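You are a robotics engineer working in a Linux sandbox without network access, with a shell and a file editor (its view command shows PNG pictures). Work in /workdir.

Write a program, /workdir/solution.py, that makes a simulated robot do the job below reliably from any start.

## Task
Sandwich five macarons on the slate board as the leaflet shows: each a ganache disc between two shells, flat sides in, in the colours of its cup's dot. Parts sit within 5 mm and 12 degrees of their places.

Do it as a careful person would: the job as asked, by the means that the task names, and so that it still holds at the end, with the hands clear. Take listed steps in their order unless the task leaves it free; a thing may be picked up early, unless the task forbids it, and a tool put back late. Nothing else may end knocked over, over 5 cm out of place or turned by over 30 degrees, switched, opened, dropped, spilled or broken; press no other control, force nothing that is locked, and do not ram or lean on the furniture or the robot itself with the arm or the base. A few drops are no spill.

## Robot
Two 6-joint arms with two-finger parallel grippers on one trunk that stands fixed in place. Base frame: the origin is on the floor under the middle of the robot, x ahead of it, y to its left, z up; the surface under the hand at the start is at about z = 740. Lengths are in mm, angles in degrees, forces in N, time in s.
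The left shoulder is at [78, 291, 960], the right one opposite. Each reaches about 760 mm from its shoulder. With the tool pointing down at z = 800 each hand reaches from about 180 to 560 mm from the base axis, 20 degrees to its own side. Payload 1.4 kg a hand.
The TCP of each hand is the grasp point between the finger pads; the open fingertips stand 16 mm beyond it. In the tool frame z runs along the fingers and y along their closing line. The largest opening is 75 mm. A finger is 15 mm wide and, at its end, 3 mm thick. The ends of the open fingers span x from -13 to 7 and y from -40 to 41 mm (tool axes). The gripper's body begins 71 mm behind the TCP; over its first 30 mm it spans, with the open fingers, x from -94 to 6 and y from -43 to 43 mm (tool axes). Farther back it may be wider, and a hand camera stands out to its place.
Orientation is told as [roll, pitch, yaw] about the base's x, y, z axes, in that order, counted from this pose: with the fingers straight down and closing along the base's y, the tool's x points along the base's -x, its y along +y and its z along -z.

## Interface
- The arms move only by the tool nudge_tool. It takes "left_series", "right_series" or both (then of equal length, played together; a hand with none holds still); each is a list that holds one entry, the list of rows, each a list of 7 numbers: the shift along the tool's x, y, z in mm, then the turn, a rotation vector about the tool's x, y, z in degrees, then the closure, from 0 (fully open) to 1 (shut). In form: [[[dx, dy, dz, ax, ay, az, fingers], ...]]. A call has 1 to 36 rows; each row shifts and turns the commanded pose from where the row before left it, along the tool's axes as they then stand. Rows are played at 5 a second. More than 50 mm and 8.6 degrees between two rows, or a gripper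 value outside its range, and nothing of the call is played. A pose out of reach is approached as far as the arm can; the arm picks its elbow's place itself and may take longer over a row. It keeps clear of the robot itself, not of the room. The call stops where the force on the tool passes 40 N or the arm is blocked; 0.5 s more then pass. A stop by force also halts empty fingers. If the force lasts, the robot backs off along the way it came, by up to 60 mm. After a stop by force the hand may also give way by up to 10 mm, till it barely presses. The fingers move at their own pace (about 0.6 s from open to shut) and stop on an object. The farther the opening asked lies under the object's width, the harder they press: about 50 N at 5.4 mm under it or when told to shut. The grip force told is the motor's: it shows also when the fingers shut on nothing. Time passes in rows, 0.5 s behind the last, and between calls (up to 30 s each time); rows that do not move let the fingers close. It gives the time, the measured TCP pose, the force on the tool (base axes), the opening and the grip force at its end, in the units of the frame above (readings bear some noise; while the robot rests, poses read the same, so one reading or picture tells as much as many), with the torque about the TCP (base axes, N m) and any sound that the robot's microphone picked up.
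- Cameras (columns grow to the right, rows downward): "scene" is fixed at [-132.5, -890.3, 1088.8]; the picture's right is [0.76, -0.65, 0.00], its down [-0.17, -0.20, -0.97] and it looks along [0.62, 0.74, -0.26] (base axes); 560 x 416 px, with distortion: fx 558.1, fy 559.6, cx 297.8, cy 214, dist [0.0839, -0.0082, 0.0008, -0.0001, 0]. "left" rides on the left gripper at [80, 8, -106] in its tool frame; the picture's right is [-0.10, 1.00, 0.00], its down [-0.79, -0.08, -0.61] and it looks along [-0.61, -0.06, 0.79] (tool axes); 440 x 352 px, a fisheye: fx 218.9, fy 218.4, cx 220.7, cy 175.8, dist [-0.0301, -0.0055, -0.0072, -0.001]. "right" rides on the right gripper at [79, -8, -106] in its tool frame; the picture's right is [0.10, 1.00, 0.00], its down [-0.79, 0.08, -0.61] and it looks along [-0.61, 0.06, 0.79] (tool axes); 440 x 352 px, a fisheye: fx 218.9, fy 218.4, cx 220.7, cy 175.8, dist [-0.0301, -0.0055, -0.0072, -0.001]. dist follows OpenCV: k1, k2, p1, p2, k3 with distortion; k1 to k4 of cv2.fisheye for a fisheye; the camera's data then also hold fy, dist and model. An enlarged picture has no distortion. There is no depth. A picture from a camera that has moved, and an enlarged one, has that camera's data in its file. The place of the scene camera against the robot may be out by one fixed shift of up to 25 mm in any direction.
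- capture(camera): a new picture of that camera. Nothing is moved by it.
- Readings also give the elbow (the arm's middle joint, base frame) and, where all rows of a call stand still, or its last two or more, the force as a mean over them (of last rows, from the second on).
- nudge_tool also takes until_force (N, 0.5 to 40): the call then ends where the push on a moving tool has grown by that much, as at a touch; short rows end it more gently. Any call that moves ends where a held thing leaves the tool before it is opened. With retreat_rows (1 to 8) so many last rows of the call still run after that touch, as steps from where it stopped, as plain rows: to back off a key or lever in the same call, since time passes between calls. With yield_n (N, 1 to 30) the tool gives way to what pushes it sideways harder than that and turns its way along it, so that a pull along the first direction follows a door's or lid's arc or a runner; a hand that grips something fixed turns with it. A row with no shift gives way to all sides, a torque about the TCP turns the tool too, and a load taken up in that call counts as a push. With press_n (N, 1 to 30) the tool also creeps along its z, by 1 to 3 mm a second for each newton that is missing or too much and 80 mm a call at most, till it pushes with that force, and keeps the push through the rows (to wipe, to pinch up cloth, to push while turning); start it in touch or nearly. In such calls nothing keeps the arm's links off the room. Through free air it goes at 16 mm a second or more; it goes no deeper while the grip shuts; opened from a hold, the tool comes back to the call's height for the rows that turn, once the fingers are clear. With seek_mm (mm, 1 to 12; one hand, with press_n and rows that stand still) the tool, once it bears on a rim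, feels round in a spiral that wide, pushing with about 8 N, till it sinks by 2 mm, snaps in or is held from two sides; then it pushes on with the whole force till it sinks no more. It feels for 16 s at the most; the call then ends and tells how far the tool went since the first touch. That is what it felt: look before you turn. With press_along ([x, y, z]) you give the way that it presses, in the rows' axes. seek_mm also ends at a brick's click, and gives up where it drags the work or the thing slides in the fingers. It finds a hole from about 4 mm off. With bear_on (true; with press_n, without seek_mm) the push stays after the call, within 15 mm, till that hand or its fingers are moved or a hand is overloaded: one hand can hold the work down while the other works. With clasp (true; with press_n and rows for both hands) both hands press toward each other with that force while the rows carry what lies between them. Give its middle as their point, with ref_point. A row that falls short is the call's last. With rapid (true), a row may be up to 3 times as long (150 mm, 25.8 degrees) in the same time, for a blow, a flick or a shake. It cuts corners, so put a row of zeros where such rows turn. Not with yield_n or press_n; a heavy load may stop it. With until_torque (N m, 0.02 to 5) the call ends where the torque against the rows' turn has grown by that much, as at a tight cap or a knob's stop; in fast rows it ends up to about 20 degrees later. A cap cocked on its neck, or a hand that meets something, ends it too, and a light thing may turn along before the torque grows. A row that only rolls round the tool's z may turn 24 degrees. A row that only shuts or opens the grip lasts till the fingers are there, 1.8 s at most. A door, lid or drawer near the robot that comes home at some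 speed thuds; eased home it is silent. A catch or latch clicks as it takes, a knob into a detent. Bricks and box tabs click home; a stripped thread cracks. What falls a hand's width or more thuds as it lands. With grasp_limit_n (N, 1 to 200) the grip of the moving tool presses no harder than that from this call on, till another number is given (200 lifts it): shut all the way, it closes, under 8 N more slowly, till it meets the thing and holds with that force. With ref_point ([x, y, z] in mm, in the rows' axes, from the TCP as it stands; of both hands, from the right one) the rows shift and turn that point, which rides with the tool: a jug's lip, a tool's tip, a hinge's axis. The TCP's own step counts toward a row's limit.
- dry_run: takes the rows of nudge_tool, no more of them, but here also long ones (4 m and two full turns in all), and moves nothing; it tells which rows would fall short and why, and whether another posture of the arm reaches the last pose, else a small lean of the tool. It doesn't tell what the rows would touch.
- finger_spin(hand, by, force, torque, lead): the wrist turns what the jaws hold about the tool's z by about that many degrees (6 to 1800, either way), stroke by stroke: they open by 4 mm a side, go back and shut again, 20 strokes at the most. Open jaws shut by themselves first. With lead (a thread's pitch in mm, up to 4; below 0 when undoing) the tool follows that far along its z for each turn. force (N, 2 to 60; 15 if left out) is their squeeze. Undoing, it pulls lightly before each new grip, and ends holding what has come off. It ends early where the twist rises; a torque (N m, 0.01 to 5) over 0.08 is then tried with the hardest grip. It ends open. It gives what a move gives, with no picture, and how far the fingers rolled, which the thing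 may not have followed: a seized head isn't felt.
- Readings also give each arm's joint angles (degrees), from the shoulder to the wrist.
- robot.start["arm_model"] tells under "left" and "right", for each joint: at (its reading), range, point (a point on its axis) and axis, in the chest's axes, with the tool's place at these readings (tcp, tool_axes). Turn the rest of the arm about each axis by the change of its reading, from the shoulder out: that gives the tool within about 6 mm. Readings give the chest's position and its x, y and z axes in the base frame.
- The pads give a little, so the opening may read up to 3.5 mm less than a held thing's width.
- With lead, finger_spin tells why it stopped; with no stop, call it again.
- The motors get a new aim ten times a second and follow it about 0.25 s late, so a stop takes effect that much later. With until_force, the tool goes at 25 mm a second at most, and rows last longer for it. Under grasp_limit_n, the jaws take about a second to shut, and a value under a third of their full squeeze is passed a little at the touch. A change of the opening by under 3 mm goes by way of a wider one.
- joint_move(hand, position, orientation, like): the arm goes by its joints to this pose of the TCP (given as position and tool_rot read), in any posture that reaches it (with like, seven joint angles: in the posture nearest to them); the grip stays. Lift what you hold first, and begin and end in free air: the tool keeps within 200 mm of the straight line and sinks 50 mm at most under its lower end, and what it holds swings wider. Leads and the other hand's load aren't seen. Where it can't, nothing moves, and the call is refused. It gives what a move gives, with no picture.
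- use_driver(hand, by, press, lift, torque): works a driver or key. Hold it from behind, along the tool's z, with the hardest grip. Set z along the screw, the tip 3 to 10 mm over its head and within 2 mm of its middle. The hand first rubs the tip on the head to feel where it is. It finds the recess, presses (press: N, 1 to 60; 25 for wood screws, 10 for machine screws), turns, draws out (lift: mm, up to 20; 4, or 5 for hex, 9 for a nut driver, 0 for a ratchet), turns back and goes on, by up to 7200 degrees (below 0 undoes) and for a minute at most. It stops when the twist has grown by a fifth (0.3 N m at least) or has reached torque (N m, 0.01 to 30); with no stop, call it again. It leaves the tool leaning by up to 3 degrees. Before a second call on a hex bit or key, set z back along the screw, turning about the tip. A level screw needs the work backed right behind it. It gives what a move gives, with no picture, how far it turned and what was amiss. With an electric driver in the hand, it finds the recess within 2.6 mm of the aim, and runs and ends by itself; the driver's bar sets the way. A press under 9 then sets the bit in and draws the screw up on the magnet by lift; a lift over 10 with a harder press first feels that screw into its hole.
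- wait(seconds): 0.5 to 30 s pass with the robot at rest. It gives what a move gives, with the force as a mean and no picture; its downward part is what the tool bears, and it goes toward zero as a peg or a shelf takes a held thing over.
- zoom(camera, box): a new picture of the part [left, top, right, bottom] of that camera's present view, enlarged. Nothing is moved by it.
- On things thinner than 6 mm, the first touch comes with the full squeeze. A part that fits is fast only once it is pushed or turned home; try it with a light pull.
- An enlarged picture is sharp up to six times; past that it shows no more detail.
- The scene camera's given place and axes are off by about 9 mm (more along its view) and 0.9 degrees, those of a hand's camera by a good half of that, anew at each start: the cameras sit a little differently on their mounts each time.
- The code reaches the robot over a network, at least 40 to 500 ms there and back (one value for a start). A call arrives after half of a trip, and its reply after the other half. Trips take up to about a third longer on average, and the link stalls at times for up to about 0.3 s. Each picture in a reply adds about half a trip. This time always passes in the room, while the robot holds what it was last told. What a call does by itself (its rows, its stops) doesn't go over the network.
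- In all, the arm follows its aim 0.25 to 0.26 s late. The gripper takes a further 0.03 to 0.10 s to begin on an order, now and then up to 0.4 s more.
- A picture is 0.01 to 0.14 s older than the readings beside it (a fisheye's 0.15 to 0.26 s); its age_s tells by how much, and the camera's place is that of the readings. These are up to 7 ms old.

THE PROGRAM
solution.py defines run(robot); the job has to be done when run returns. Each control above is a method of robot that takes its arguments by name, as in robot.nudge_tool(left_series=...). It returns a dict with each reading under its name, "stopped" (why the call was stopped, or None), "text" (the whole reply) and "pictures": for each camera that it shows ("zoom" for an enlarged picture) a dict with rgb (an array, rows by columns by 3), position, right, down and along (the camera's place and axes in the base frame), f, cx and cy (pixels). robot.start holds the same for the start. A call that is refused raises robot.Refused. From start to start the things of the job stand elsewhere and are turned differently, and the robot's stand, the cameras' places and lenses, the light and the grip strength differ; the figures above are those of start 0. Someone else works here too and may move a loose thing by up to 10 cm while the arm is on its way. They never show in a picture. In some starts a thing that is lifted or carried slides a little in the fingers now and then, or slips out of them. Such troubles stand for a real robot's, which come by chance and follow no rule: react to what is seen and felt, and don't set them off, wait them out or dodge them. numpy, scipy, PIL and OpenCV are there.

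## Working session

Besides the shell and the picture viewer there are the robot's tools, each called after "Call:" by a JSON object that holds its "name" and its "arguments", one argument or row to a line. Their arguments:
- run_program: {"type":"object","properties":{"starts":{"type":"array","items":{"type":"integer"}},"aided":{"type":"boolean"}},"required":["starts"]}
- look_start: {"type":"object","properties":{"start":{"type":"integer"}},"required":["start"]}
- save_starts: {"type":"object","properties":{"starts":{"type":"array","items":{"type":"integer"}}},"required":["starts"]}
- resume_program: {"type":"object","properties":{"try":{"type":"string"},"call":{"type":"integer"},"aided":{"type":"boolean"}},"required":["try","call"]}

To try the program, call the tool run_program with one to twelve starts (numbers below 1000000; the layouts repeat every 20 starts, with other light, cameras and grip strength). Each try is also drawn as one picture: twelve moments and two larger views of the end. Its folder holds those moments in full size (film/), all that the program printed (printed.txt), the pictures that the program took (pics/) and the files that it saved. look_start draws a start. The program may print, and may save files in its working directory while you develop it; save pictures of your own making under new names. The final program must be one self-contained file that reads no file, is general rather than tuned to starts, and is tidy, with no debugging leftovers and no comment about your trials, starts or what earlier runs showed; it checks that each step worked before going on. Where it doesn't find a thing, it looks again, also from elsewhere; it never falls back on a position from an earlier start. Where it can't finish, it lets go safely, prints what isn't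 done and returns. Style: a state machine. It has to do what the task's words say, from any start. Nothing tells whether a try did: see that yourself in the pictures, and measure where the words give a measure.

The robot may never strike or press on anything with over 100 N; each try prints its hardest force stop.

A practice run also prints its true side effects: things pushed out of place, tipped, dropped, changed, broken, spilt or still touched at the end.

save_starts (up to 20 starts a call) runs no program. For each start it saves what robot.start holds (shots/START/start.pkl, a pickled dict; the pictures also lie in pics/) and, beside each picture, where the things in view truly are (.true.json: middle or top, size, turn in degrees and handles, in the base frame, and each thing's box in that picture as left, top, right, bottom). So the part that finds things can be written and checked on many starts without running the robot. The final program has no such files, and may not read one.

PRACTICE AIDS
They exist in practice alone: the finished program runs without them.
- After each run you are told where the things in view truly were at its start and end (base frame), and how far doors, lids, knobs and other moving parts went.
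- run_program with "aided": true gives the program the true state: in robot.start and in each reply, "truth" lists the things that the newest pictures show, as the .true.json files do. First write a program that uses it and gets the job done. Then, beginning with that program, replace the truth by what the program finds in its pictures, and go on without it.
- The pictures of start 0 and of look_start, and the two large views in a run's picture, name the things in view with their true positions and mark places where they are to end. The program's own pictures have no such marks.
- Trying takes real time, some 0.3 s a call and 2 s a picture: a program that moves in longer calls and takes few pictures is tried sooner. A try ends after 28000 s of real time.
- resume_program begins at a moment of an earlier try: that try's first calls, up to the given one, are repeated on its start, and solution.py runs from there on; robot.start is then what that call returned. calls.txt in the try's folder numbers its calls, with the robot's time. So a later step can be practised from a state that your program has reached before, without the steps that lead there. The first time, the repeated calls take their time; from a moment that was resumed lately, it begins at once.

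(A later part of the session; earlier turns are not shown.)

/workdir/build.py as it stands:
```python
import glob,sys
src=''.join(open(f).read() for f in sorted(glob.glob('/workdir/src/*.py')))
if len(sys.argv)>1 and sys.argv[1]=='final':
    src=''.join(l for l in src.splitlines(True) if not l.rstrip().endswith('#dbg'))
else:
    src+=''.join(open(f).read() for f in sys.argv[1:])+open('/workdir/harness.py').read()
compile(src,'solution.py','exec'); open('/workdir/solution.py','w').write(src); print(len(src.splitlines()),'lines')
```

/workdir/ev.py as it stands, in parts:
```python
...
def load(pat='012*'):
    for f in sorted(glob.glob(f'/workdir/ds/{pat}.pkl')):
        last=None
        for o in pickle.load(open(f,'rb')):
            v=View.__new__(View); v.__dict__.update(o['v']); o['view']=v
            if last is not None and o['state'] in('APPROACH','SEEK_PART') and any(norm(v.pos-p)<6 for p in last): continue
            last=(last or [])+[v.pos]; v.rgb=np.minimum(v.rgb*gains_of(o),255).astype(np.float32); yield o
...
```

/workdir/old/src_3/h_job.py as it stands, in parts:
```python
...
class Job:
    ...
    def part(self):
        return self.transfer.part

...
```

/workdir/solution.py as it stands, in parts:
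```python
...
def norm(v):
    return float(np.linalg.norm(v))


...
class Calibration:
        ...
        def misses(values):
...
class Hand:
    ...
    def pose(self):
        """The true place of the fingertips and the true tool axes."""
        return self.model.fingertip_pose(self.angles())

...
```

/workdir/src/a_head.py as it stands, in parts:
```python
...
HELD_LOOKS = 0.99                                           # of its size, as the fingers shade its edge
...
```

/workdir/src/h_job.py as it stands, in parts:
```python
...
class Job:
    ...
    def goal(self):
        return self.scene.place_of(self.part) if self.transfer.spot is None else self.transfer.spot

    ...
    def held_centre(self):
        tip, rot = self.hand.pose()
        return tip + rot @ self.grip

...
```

```bash
cd /workdir && awk '/== AIM purple upper/{f=1} f{print} /== CHECK purple upper/{if(f) c++} c&&/== CHOOSE/{exit}' runs/039_start308/log.txt | cut -c1-200; grep -A8 "== CHECK vanilla" runs/039_start308/log.txt | cut -c1-200
```

```text
== AIM purple upper shell
 pic 343 zoom left
  obs [] 6 drift [ 0.1 -0.1 -0. ] z [ 0.8  0.7  3.2 -0.9 -0.8 -0.7]
  board 6 of 6 [-0.   0.2  0. ] [0.1 0.6 0.1]
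  below [1.6 2.6 0.1] ('TRUE', (array([ 2.2,  2.6, -0.4]), 0))
  held [-5.2 -0.  -3. ] miss [ 0.  -0.3  0.1] 0.77 1.00 0
== CLOSE_IN purple upper shell
 move l 3 {} t 467.9 F [-0.6, 0.4, 0.8] w 40.0 6.9  
   to [ 328.3 -139.8  783. ] -59 15 miss [ 1.5 -0.8  1.2]
 pic 345 zoom left
  obs [] 7 drift [-0.5  0.1 -0.1] z [ 0.   1.2  3.8 -1.6 -0.9 -0.8  0. ]
  board 7 of 7 [ 0.   0.2 -0. ] [0.1 0.5 0.1]
  held [-4.8 -0.2 -3.4] miss [-0.2 -0.1  0.1] 0.75 0.98 0
== SET_DOWN purple upper shell
 move l 3 {'until_force': 12} t 469.4 F [-0.2, 0.9, 0.9] w 40.0 7.3  
   to [ 328.5 -140.1  777.6] -59 15 miss [-0.8  0.1 -0.9]
 move l 2 {'until_force': 12} t 470.4 F [-2.5, 2.5, 0.2] w 40.0 6.9  
   to [ 328.5 -140.1  774.8] -59 15 miss [ 2.  -2.8 -1. ]
 pic 348 zoom left
  obs [] 7 drift [-0.6 -0.5  0.1] z [ 0.2  3.1  3.5 -1.3 -0.8 -0.5 -0.6]
  board 7 of 7 [0.  0.3 0. ] [0.1 0.7 0.2]
  held [-4.6 -0.2 -3.9] miss [-0.1  0.   0.3] 0.70 0.93 0
  rests [ 1.5 -3.   2.1] by grip [ 1.6 -3.2  2. ] ('TRUE', (array([ 2.2, -3.4,  1.4]), 0))
 move l 3 {} t 472.0 F [0.7, -1.3, -1.3] w 40.0 6.5  
   to [ 330.2 -143.5  788.3] -59 15 miss [-1.7  3.3 -2.3]
== CARRY purple upper shell
 move l 3 {} t 473.2 F [-0.2, 1.0, -1.9] w 40.0 7.0  
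   to [ 328.5 -140.2  805. ] -58 15 miss [ 0.5 -0.9  1.1]
 move l 2 {} t 474.2 F [1.4, -3.6, -0.2] w 40.0 6.8  
   to [ 328.7 -140.4  805. ] -59 15 miss [-0.5  0.3 -0.2]
== AIM purple upper shell
 pic 352 zoom left
  obs [] 7 drift [-1.3 -0.  -1. ] z [ 1.   1.2  2.7 -1.4 -0.7 -3.2 -0.4]
  board 7 of 7 [-0.   0.1 -0. ] [0.5 0.7 0.2]
  below [1.7 2.6 0.2] ('TRUE', (array([ 2.2,  2.6, -0.4]), 0))
  held [-4.2 -0.1 -4.5] miss [-1.1 -0.1  1.7] 0.77 1.00 0
== CLOSE_IN purple upper shell
 move l 3 {} t 475.7 F [0.4, 0.4, 1.7] w 40.0 7.0  
   to [ 328.5 -140.4  782.4] -59 15 miss [-0.2 -0.4  1.6]
 pic 354 zoom left
  obs [] 7 drift [-0.6 -0.2  0.2] z [-0.1  0.7  3.9 -2.  -1.1 -0.9 -0.3]
  board 7 of 7 [ 0.   0.1 -0. ] [0.2 0.4 0.1]
  held [-4.3 -0.2 -4.2] miss [-1.  -0.1  1.3] 0.71 0.95 0
== SET_DOWN purple upper shell
 move l 3 {'until_force': 12} t 477.2 F [-0.7, 0.3, 0.9] w 40.0 6.9  
   to [ 328.5 -140.4  777.4] -59 15 miss [0.7 0.  0.1]
 move l 2 {'until_force': 12} t 478.2 F [0.5, -0.1, 1.6] w 40.0 7.2  
   to [ 328.5 -140.4  774.6] -59 15 miss [ 0.1 -1.7  1.9]
 move l 2 {'until_force': 12} t 479.2 F [2.0, -2.5, 3.0] w 40.0 6.9  
   to [ 328.5 -140.4  774.6] -59 15 miss [-0.4  0.9 -1.2]
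 pic 358 zoom left
  obs [] 7 drift [-0.2 -0.5 -0. ] z [ 0.6  1.2  3.4 -1.4 -0.7 -0.4 -0.5]
  board 7 of 7 [0.  0.1 0. ] [0.1 0.3 0.1]
  held [-4.5 -0.1 -4.2] miss [-0.6 -0.1  0.9] 0.73 0.98 0
  rests [0.  0.8 0.6] by grip [0.  0.8 0.6] ('TRUE', (array([0.2, 0.6, 0.4]), 1))
== RELEASE purple upper shell
 move l 2 {'grasp_limit_n': 10} t 480.5 F [-0.2, 0.7, -0.3] w 51.0 0.0  
 move l 4 {} t 481.9 F [0.0, -0.8, -0.8] w 51.0 0.0  
   to [ 329.  -139.6  805. ] -58 15 miss [-0.9  1.6 -2.8]
== CHECK purple upper shell
 pic 361 zoom left
  obs ['puru -1.0'] 8 drift [-0.5 -0.3 -0.7] z [ 0.4  1.4  2.8  2.9 -1.1 -0.6 -0.  -0.8]
  board 7 of 7 [0.  0.2 0.1] [0.1 0.4 0.1]
  check [1.5 1.1 0.1] -1.0 ('TRUE', (array([1.2, 0.6, 0.4]), 0))
== CHOOSE purple upper shell
== CHECK vanilla ganache
 pic 274 zoom right
  obs ['vang 0.0'] 9 drift [ 0.6  1.2 -0.3] z [ 1.9 -1.3  1.8  0.2  0.2 -0.   0.2 -0.   0.2]
  board 8 of 8 [-0.1 -0.   0. ] [0.1 0.1 0.1]
  check [1.6 2.3 0.3] 0.0 ('TRUE', (array([ 2.2,  2.6, -0.4]), 0))
== CHOOSE vanilla ganache
  plan mango ganache right 15.0 None 3.322786070048283
== APPROACH mango ganache
 move r 26 {} t 381.4 F [-0.2, -0.2, -0.7] w 49.8 0.0  
```

```bash
cd /workdir && cat > t87.py <<'E'
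import glob,re,pickle,numpy as np,sys,os
np.set_printoptions(precision=1,suppress=True)
G={'green':'chocolate','yellow':'mango','purple':'vanilla','brown':'caramel','blue':'raspberry'}
rows=[]
for run in sys.argv[1:]:
    if not os.path.exists(run+'/rec.pkl') or 'TRUE' not in open(run+'/log.txt').read(): continue
    if '(5, 2.2, 2.2)' not in open(run+'/solution.py').read(): continue
    T={}; f=open(run+'/rec.pkl','rb'); n=0
    while True:
        try: r=pickle.load(f)
        except EOFError: break
        if r[2].get('pictures') and r[2].get('truth'): T[n]=[(t['name'],np.array(t['centre'],float)) for t in r[2]['truth']]
        n+=1
    def where(n,name,step,near=None):
        for k in sorted((k for k in T if (k-n)*step>=0),key=lambda k:abs(k-n))[:6]:
            c=[c for nm,c in T[k] if nm.startswith(name) and (near is None or c[2]>774)]
            if c: return c[0]
    st=cur=None; pic=0; aim=None; misses=[]; low=None
    for l in open(run+'/log.txt'):
        if l.startswith('=='):
            t=l.split(); st=t[1]; cur=t[2:]
            if st=='SET_DOWN': misses=[]; before=pic
        elif l.startswith(' pic'): pic=int(l.split()[1])
        elif l.startswith('   to') and st=='SET_DOWN':
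            v=re.findall(r'\[([^\]]*)\]',l); misses.append(np.array(v[1].split(),float)+[0,0,float(v[0].split()[2])])
        elif l.startswith('  rests') and len(cur)>1 and cur[1]=='upper':
            est=np.array(re.findall(r'\[([^\]]*)\]',l)[0].split(),float)
            g0=where(before,G[cur[0]],-1); g1=where(pic+1,G[cur[0]],1); u0=where(pic,cur[0],1,True); u1=where(pic+1,cur[0],1,True)
            if g0 is None or g1 is None or u0 is None or u1 is None or g0[2]<760: continue
            rows.append((run[5:],cur[0],len(misses),est[2],u0[2],np.linalg.norm((g1-g0)[:2]),u1[2],np.linalg.norm((u1-u0)[:2])))
pickle.dump(rows,open('v/tops.pkl','wb'))
a=np.array([r[2:] for r in rows]); print(len(a))
for z in sorted(set(a[:,2])):
    m=a[:,2]==z; rel=m&(a[:,4]<779)
    print('top z',z,'n',m.sum(),'est z %.1f'%a[m,1].mean(),'disc moved',np.sort(a[m,3])[::-1][:8],'| released',rel.sum(),'top moved',np.sort(a[rel,5])[::-1][:8])
for r in rows:
    if r[5]>1.5: print(r)
E
python3 t87.py runs/02[2-9]* runs/03*
```

```text
148
top z 777.0 n 1 est z 0.2 disc moved [1.] | released 1 top moved [0.]
top z 778.0 n 18 est z 0.9 disc moved [3.  1.4 1.  1.  1.  1.  0.  0. ] | released 13 top moved [2. 1. 1. 0. 0. 0. 0. 0.]
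top z 779.0 n 42 est z 1.7 disc moved [3.2 1.  1.  0.  0.  0.  0.  0. ] | released 27 top moved [2.2 1.4 1.4 1.4 1.  1.  1.  1. ]
top z 780.0 n 42 est z 2.2 disc moved [1. 1. 1. 0. 0. 0. 0. 0.] | released 35 top moved [2.2 1.4 1.  1.  1.  1.  1.  1. ]
top z 781.0 n 9 est z 2.6 disc moved [1. 1. 0. 0. 0. 0. 0. 0.] | released 8 top moved [1.4 1.  1.  0.  0.  0.  0.  0. ]
top z 782.0 n 1 est z 3.5 disc moved [0.] | released 0 top moved []
top z 807.0 n 2 est z 2.7 disc moved [0. 0.] | released 0 top moved []
top z 808.0 n 3 est z 1.8 disc moved [0. 0. 0.] | released 0 top moved []
top z 809.0 n 10 est z 2.8 disc moved [0. 0. 0. 0. 0. 0. 0. 0.] | released 0 top moved []
top z 810.0 n 6 est z 1.9 disc moved [0. 0. 0. 0. 0. 0.] | released 0 top moved []
top z 811.0 n 7 est z 2.1 disc moved [0. 0. 0. 0. 0. 0. 0.] | released 0 top moved []
top z 812.0 n 5 est z 2.0 disc moved [0. 0. 0. 0. 0.] | released 0 top moved []
top z 813.0 n 1 est z 1.9 disc moved [0.] | released 0 top moved []
top z 817.0 n 1 est z 1.4 disc moved [0.] | released 0 top moved []
('033_start233', 'yellow', 2, np.float64(2.9), np.float64(779.0), np.float64(3.1622776601683795), np.float64(778.0), np.float64(2.23606797749979))
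('039_start353', 'brown', 1, np.float64(0.1), np.float64(778.0), np.float64(3.0), np.float64(809.0), np.float64(2.23606797749979))
```

```bash
cd /workdir && cat > t88.py <<'E'
import glob,re,numpy as np,collections,sys
np.set_printoptions(precision=2,suppress=True)
R=collections.defaultdict(list); C=collections.defaultdict(list)
for f in sys.argv[1:]:
    cur=None; yaw=0
    for l in open(f):
        if l.startswith('=='): cur=' '.join(l.split()[2:])
        elif l.startswith('   to'): yaw=np.radians(float(l.split(']')[1].split()[0]))
        elif (l.startswith('  rests') or l.startswith('  check')) and 'array' in l:
            v=[np.array(x.replace(',',' ').split(),float) for x in re.findall(r'\[([^\]]*)\]',l)]
            F=np.array([[np.cos(yaw),np.sin(yaw)],[-np.sin(yaw),np.cos(yaw)]])
            if np.linalg.norm(v[-1])<8: (R if 'rests' in l else C)[cur].append(np.r_[F@(v[0]-v[-1])[:2],F@v[-1][:2],np.linalg.norm(v[0][:2]),np.linalg.norm(v[-1][:2]),F@(v[-2]-v[-1])[:2]])
for k in sorted(R,key=lambda k:k.split()[::-1]):
    a=np.array(R[k]); c=np.array(C[k])
    print('%20s'%k,len(a),'rest e-t',a[:,:2].mean(0),a[:,:2].std(0),'grip e-t',a[:,6:].mean(0),'| check e-t',c[:,:2].mean(0),c[:,:2].std(0),'true',c[:,2:4].mean(0),'p50/90/max',np.percentile(c[:,5],[50,90,100]))
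E
python3 t88.py runs/02[2-9]*/log.txt runs/03*/log.txt; awk '/== AIM yellow upper/{f=1} f{print} /== CHECK yellow upper/{if(f) c++} c&&/== CHOOSE/{exit}' runs/033_start233/log.txt | cut -c1-170 | grep -vE "obs|board"
```

```text
     caramel ganache 61 rest e-t [0.15 0.12] [0.99 0.48] grip e-t [0.02 0.12] | check e-t [-0.26 -0.01] [0.54 0.47] true [ 0.09 -0.01] p50/90/max [1.12 2.   2.56]
   chocolate ganache 64 rest e-t [-0.3  -0.16] [1.05 0.71] grip e-t [-0.4  -0.18] | check e-t [ 0.07 -0.03] [0.89 0.53] true [0.82 0.36] p50/90/max [1.52 2.61 3.55]
       mango ganache 61 rest e-t [-0.19  0.09] [0.83 0.59] grip e-t [-0.05  0.05] | check e-t [-0.15 -0.25] [0.65 0.49] true [0.14 0.3 ] p50/90/max [1.08 2.02 2.68]
   raspberry ganache 57 rest e-t [0.64 0.09] [0.97 0.66] grip e-t [0.77 0.08] | check e-t [0.19 0.02] [0.89 0.49] true [-0.42 -0.09] p50/90/max [1.23 2.45 3.85]
     vanilla ganache 61 rest e-t [-1.05 -0.11] [0.6  0.39] grip e-t [-1.9  -0.16] | check e-t [-0.28 -0.05] [0.47 0.39] true [1.68 0.26] p50/90/max [1.7  3.36 3.72]
    blue lower shell 55 rest e-t [ 0.2  -0.23] [1.3  0.64] grip e-t [ 0.31 -0.21] | check e-t [0.8  0.26] [0.75 0.57] true [-0.49 -0.36] p50/90/max [1.04 2.46 3.51]
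   brown lower shell 59 rest e-t [0.6  0.04] [1.03 0.7 ] grip e-t [0.71 0.05] | check e-t [0.49 0.11] [0.62 0.61] true [-0.55 -0.24] p50/90/max [1.3  2.11 4.3 ]
   green lower shell 59 rest e-t [ 0.34 -0.04] [0.97 0.86] grip e-t [ 0.43 -0.04] | check e-t [0.63 0.24] [0.94 0.67] true [-0.47  0.  ] p50/90/max [1.51 2.33 4.05]
  purple lower shell 57 rest e-t [ 0.29 -0.03] [0.83 0.61] grip e-t [ 0.49 -0.02] | check e-t [0.65 0.08] [0.51 0.63] true [-0.39 -0.16] p50/90/max [1.   1.71 3.02]
  yellow lower shell 57 rest e-t [-0.31 -0.26] [1.28 0.61] grip e-t [-0.18 -0.25] | check e-t [0.39 0.01] [0.79 0.59] true [0.15 0.18] p50/90/max [1.4  2.59 4.39]
    blue upper shell 58 rest e-t [0.33 0.23] [1.38 0.49] grip e-t [0.34 0.22] | check e-t [0.31 0.11] [0.86 0.54] true [-0.22 -0.4 ] p50/90/max [1.66 2.56 4.01]
   brown upper shell 63 rest e-t [-0.49  0.03] [1.34 0.5 ] grip e-t [-0.39  0.04] | check e-t [-0.2  -0.13] [0.68 0.52] true [ 0.33 -0.17] p50/90/max [1.26 2.28 6.17]
   green upper shell 58 rest e-t [-0.32 -0.11] [0.84 0.68] grip e-t [-0.34 -0.1 ] | check e-t [ 0.14 -0.1 ] [0.75 0.68] true [0.48 0.01] p50/90/max [1.53 2.51 4.53]
  purple upper shell 63 rest e-t [-0.09  0.1 ] [1.04 0.5 ] grip e-t [-0.06  0.09] | check e-t [0.07 0.03] [0.54 0.54] true [ 0.15 -0.21] p50/90/max [1.22 2.47 3.82]
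  yellow upper shell 62 rest e-t [-0.33  0.05] [0.92 0.63] grip e-t [-0.29  0.03] | check e-t [ 0.09 -0.14] [0.86 0.55] true [ 0.5  -0.28] p50/90/max [1.41 3.05 5.38]
== AIM yellow upper shell
 pic 615 zoom right
  below [0.8 1.6 0. ] ('TRUE', (array([-0. ,  1.4, -0.4]), 0))
  held [-6.4  0.  -2.2] miss [ 1.6  0.2 -3.6] 0.75 1.00 0
== CLOSE_IN yellow upper shell
 move r 3 {} t 1161.1 F [-0.3, -0.9, -0.2] w 38.8 11.9  
   to [343.3 -61.5 783.3] 40 5 miss [ 0.6  0.3 -0.3]
 pic 617 zoom right
  held [-6.1  0.4 -3.8] miss [ 3.1 -1.3 -2.8] 0.50 0.74 0
== SET_DOWN yellow upper shell
 move r 2 {'until_force': 12} t 1163.2 F [0.4, 0.1, 0.8] w 38.8 12.5  
   to [344.1 -59.8 778.2] 40 5 miss [ 0.1 -0.3 -0.7]
 move r 2 {'until_force': 12} t 1164.6 F [-1.2, -1.7, 2.0] w 38.8 12.0  
   to [344.1 -59.8 775.4] 40 5 miss [-0.1  0.3  1.2]
 move r 2 {'until_force': 12} t 1165.9 F [1.8, 1.1, 7.4] w 38.8 12.4  
   to [344.1 -59.8 775.4] 40 5 miss [-0.2 -0.3  0.3]
 pic 621 zoom right
  held [-4.6 -0.3 -4. ] miss [2.3 0.1 1.3] 0.54 0.75 0
  rests [-2.9 -1.6  2. ] by grip [-2.8 -1.5  1.9] ('TRUE', (array([-3. , -1.6,  1.4]), 163))
 move r 3 {} t 1168.2 F [0.5, 0.6, -0.8] w 38.8 12.3  
   to [343.4 -59.6 789.9] 40 5 miss [ 0.5  0.5 -0.8]
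== CLOSE_IN yellow upper shell
 move r 2 {} t 1169.5 F [-0.6, -0.3, 0.2] w 38.8 12.5  
   to [346.3 -58.  783.9] 40 5 miss [ 1.   0.2 -0.7]
 pic 624 zoom right
  held [-1.8 -0.3 -3.6] miss [-3.2  0.5 -2.1] 0.64 0.88 5
== SET_DOWN yellow upper shell
 move r 3 {'until_force': 12} t 1171.8 F [-0.3, -0.4, 1.7] w 38.8 12.4  
   to [344.4 -60.4 776.7] 40 5 miss [ 0.3 -0.1  0.1]
 move r 2 {'until_force': 12} t 1173.2 F [0.4, 0.5, 9.3] w 38.8 12.6  
   to [344.4 -60.4 773.9] 40 5 miss [-0.7  0.1  0.8]
 move r 2 {'until_force': 12} t 1174.5 F [-1.1, -0.1, 6.1] w 38.8 12.2  
   to [344.4 -60.4 773.9] 40 5 miss [-0.2 -0.2  0.7]
 pic 628 zoom right
  held [-5.   0.1 -5.5] miss [ 1.8 -0.5  1.5] 0.52 0.74 0
  rests [-1.7 -1.9  2.8] by grip [-1.7 -1.8  2.7] ('TRUE', (array([-2. , -1.6,  1.4]), 166))
 move r 3 {} t 1176.8 F [0.4, 0.6, -0.8] w 38.8 12.0  
   to [344.4 -60.6 789.3] 40 5 miss [ 0.1 -0.6 -2.1]
== CLOSE_IN yellow upper shell
 move r 2 {} t 1178.1 F [-0.6, -0.8, 0.9] w 38.8 12.2  
   to [346.1 -58.7 782.5] 40 5 miss [1.6 1.6 0.5]
 pic 631 zoom right
  held [-2.6 -0.3 -4.9] miss [-2.4  0.6 -1.4] 0.73 1.00 0
== SET_DOWN yellow upper shell
 move r 3 {'until_force': 12} t 1180.3 F [0.6, -0.5, 4.4] w 38.8 11.6  
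   to [344.9 -60.5 775.8] 40 5 miss [-0.2  0.3 -0.3]
 move r 2 {'until_force': 12} t 1181.5 F [0.0, 0.2, 7.5] w 38.8 11.9  
   to [344.9 -60.5 773. ] 40 5 miss [-0.7 -0.2  0.9]
 move r 2 {'until_force': 12} t 1182.8 F [-1.4, -0.4, 7.2] w 38.8 12.1  
   to [344.9 -60.5 773. ] 40 5 miss [-0.1 -0.4  0.8]
 pic 635 zoom right
  held [-4.9  0.2 -6.4] miss [ 4.7 -1.5 -3.2] 0.55 0.91 0
  rests [-2.3 -2.8  3.9] by grip [-2.2 -2.3  3.5] ('TRUE', (array([-2. , -0.6,  0.4]), 171))
== RELEASE yellow upper shell
 move r 2 {'grasp_limit_n': 10} t 1185.0 F [0.5, -0.1, 0.7] w 50.8 0.1  
 move r 4 {} t 1186.8 F [0.1, 0.1, -1.1] w 50.8 0.1  
   to [344.6 -60.2 805. ] 40 5 miss [-0.  -1.5 -0.1]
== CHECK yellow upper shell
 pic 638 zoom right
  check [-3.8 -4.4 -0.3] 0.04685740638098257 ('TRUE', (array([-2. , -2.6,  0.4]), 179))
== CHOOSE yellow upper shell
```

```bash
cd /workdir && python3 - <<'E'
import glob,re,numpy as np,collections
np.set_printoptions(precision=2,suppress=True)
R=collections.defaultdict(list)
for f in glob.glob('runs/02[2-9]*/log.txt')+glob.glob('runs/03*/log.txt'):
    cur=None; yaw=pitch=0
    for l in open(f):
        if l.startswith('=='): cur=' '.join(l.split()[2:])
        elif l.startswith('   to'): yaw,pitch=np.radians([float(x) for x in l.split(']')[1].split()[:2]])
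        elif l.startswith('  rests') and 'array' in l and 'ganache' in cur:
            v=[np.array(x.replace(',',' ').split(),float) for x in re.findall(r'\[([^\]]*)\]',l)]
            if np.linalg.norm(v[-1])<8:
                h=np.array([np.cos(yaw),np.sin(yaw),0]); up=np.array([0,0,1.])
                x=-(h*np.cos(pitch)+up*np.sin(pitch)); z=h*np.sin(pitch)-up*np.cos(pitch)
                e=v[-1]-v[-2]; R[cur].append([e@x,e@z,np.degrees(pitch)])
for k,a in R.items():
    a=np.array(a); print('%18s true - grip, tool x z'%k,a[:,:2].mean(0),a[:,:2].std(0),[ (p,a[np.round(a[:,2])==p,:2].mean(0)) for p in (5,15,25) if (np.round(a[:,2])==p).any()])
E
grep -n "HELD_LOOKS\|SET_HEIGHTS\|Fingertips that bore" src/*.py; grep -n "def sight_held" -A13 src/h_job.py
```

```text
 chocolate ganache true - grip, tool x z [-0.2   0.71] [1.12 1.04] [(5, array([1.65, 0.46])), (15, array([-0.04,  0.48])), (25, array([-0.63,  1.84]))]
     mango ganache true - grip, tool x z [0.04 0.34] [0.83 0.83] [(15, array([0.04, 0.34]))]
   vanilla ganache true - grip, tool x z [-1.37  2.25] [0.64 0.63] [(15, array([-1.37,  2.25]))]
 raspberry ganache true - grip, tool x z [ 0.71 -0.32] [0.89 0.88] [(15, array([ 0.73, -0.32]))]
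   caramel ganache true - grip, tool x z [0.17 0.5 ] [0.93 0.87] [(15, array([-0.03,  0.68])), (25, array([ 0.77, -0.08]))]
src/a_head.py:99:# Steps by which a part goes down onto its goal.  Fingertips that bore on the ganache would drag it as they open.
src/a_head.py:100:SET_HEIGHTS = {'lower': (4, 1, -1, -2), 'ganache': (4, 1, -1), 'upper': (5, 2.2, 2.2)}
src/a_head.py:102:HELD_LOOKS = 0.99                                           # of its size, as the fingers shade its edge
src/h_job.py:140:                return replace(sighting, local=sighting.local * HELD_LOOKS)
src/h_job.py:389:        hand.ease_down(self.release_stance(0), SET_HEIGHTS[part.kind])
132:    def sight_held(self, view):
133-        """The held part's sighting; it may have slid in the fingers."""
134-        view.block_out()
135-        rot, expected = self.hand.pose()[1], self.held_centre()
136-        for slide in (0, 5, -5, 10):
137-            sighting = fit_part(view, self.part.shape, expected + rot @ [-slide, 0, 0], 5)
138-            if sighting and sighting.share > 0.33 and sighting.agreement > 0.65:
139-                dbg('  held', self.grip, 'miss', rot.T @ (sighting.centre(view) - expected), '%.2f %.2f' % (sighting.share, sighting.agreement), slide)  #dbg
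140-                return replace(sighting, local=sighting.local * HELD_LOOKS)
141-        dbg('  held: not seen')  #dbg
142-        return None
143-
144-    def measure_grip(self, view):
145-        """Weigh where the part is seen in the fingers against where it was thought to be; gives the sighting."""
```

```bash
cd /workdir && python3 - <<'E'
p='src/a_head.py'; s=open(p).read()
s=s.replace("""# Steps by which a part goes down onto its goal.  Fingertips that bore on the ganache would drag it as they open.
SET_HEIGHTS = {'lower': (4, 1, -1, -2), 'ganache': (4, 1, -1), 'upper': (5, 2.2, 2.2)}
""","""# Steps by which a part goes down onto its goal.  An upper shell stays just clear of the ganache, not to drag it.
SET_HEIGHTS = {'lower': (4, 1, -1, -2), 'ganache': (4, 1, -1), 'upper': (6, 3.2, 3.2)}
""")
s=s.replace("""HELD_LOOKS = 0.99                                           # of its size, as the fingers shade its edge
""","""HELD_LOOKS = 0.99                                           # of its size, as the fingers shade its edge
WHITE_SHIFT = np.array([-1.4, 0.0, 2.0])                    # tool frame: a held white disc looks nearer than it is
""")
open(p,'w').write(s)
p='src/h_job.py'; s=open(p).read()
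s=s.replace("""        rot, expected = self.hand.pose()[1], self.held_centre()
        for slide in""","""        rot, expected = self.hand.pose()[1], self.held_centre()
        shift = rot @ WHITE_SHIFT * (self.part.name == 'vanilla')
        for slide in""")
s=s.replace("local=sighting.local * HELD_LOOKS)","local=sighting.local * HELD_LOOKS + shift @ view.rot)")
open(p,'w').write(s)
E
python3 build.py final && diff old/final_3.py solution.py; awk 'length>120' solution.py | wc -l; grep -c dbg solution.py; cp solution.py old/final_4.py; cp -r src old/src_6
```

```text
2094 lines
99,100c99,100
< # Steps by which a part goes down onto its goal.  Fingertips that bore on the ganache would drag it as they open.
< SET_HEIGHTS = {'lower': (4, 1, -1, -2), 'ganache': (4, 1, -1), 'upper': (5, 2.2, 2.2)}
---
> # Steps by which a part goes down onto its goal.  An upper shell stays just clear of the ganache, not to drag it.
> SET_HEIGHTS = {'lower': (4, 1, -1, -2), 'ganache': (4, 1, -1), 'upper': (6, 3.2, 3.2)}
102a103
> WHITE_SHIFT = np.array([-1.4, 0.0, 2.0])                    # tool frame: a held white disc looks nearer than it is
1730a1732
>         shift = rot @ WHITE_SHIFT * (self.part.name == 'vanilla')
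1734c1736
<                 return replace(sighting, local=sighting.local * HELD_LOOKS)
---
>                 return replace(sighting, local=sighting.local * HELD_LOOKS + shift @ view.rot)
1974c1976,1978
<         """Lower the part onto its goal and see whether it is in the right place; if not, lift it a little."""
---
>         """Lower the part onto its goal and see whether it is in the right place; if not, lift it and aim anew.
> 
>         That may drag the part below it, which therefore gets another look."""
1989c1993
<         return State.CLOSE_IN
---
>         return State.CARRY if part.cup.stack else State.CLOSE_IN
0
0
```

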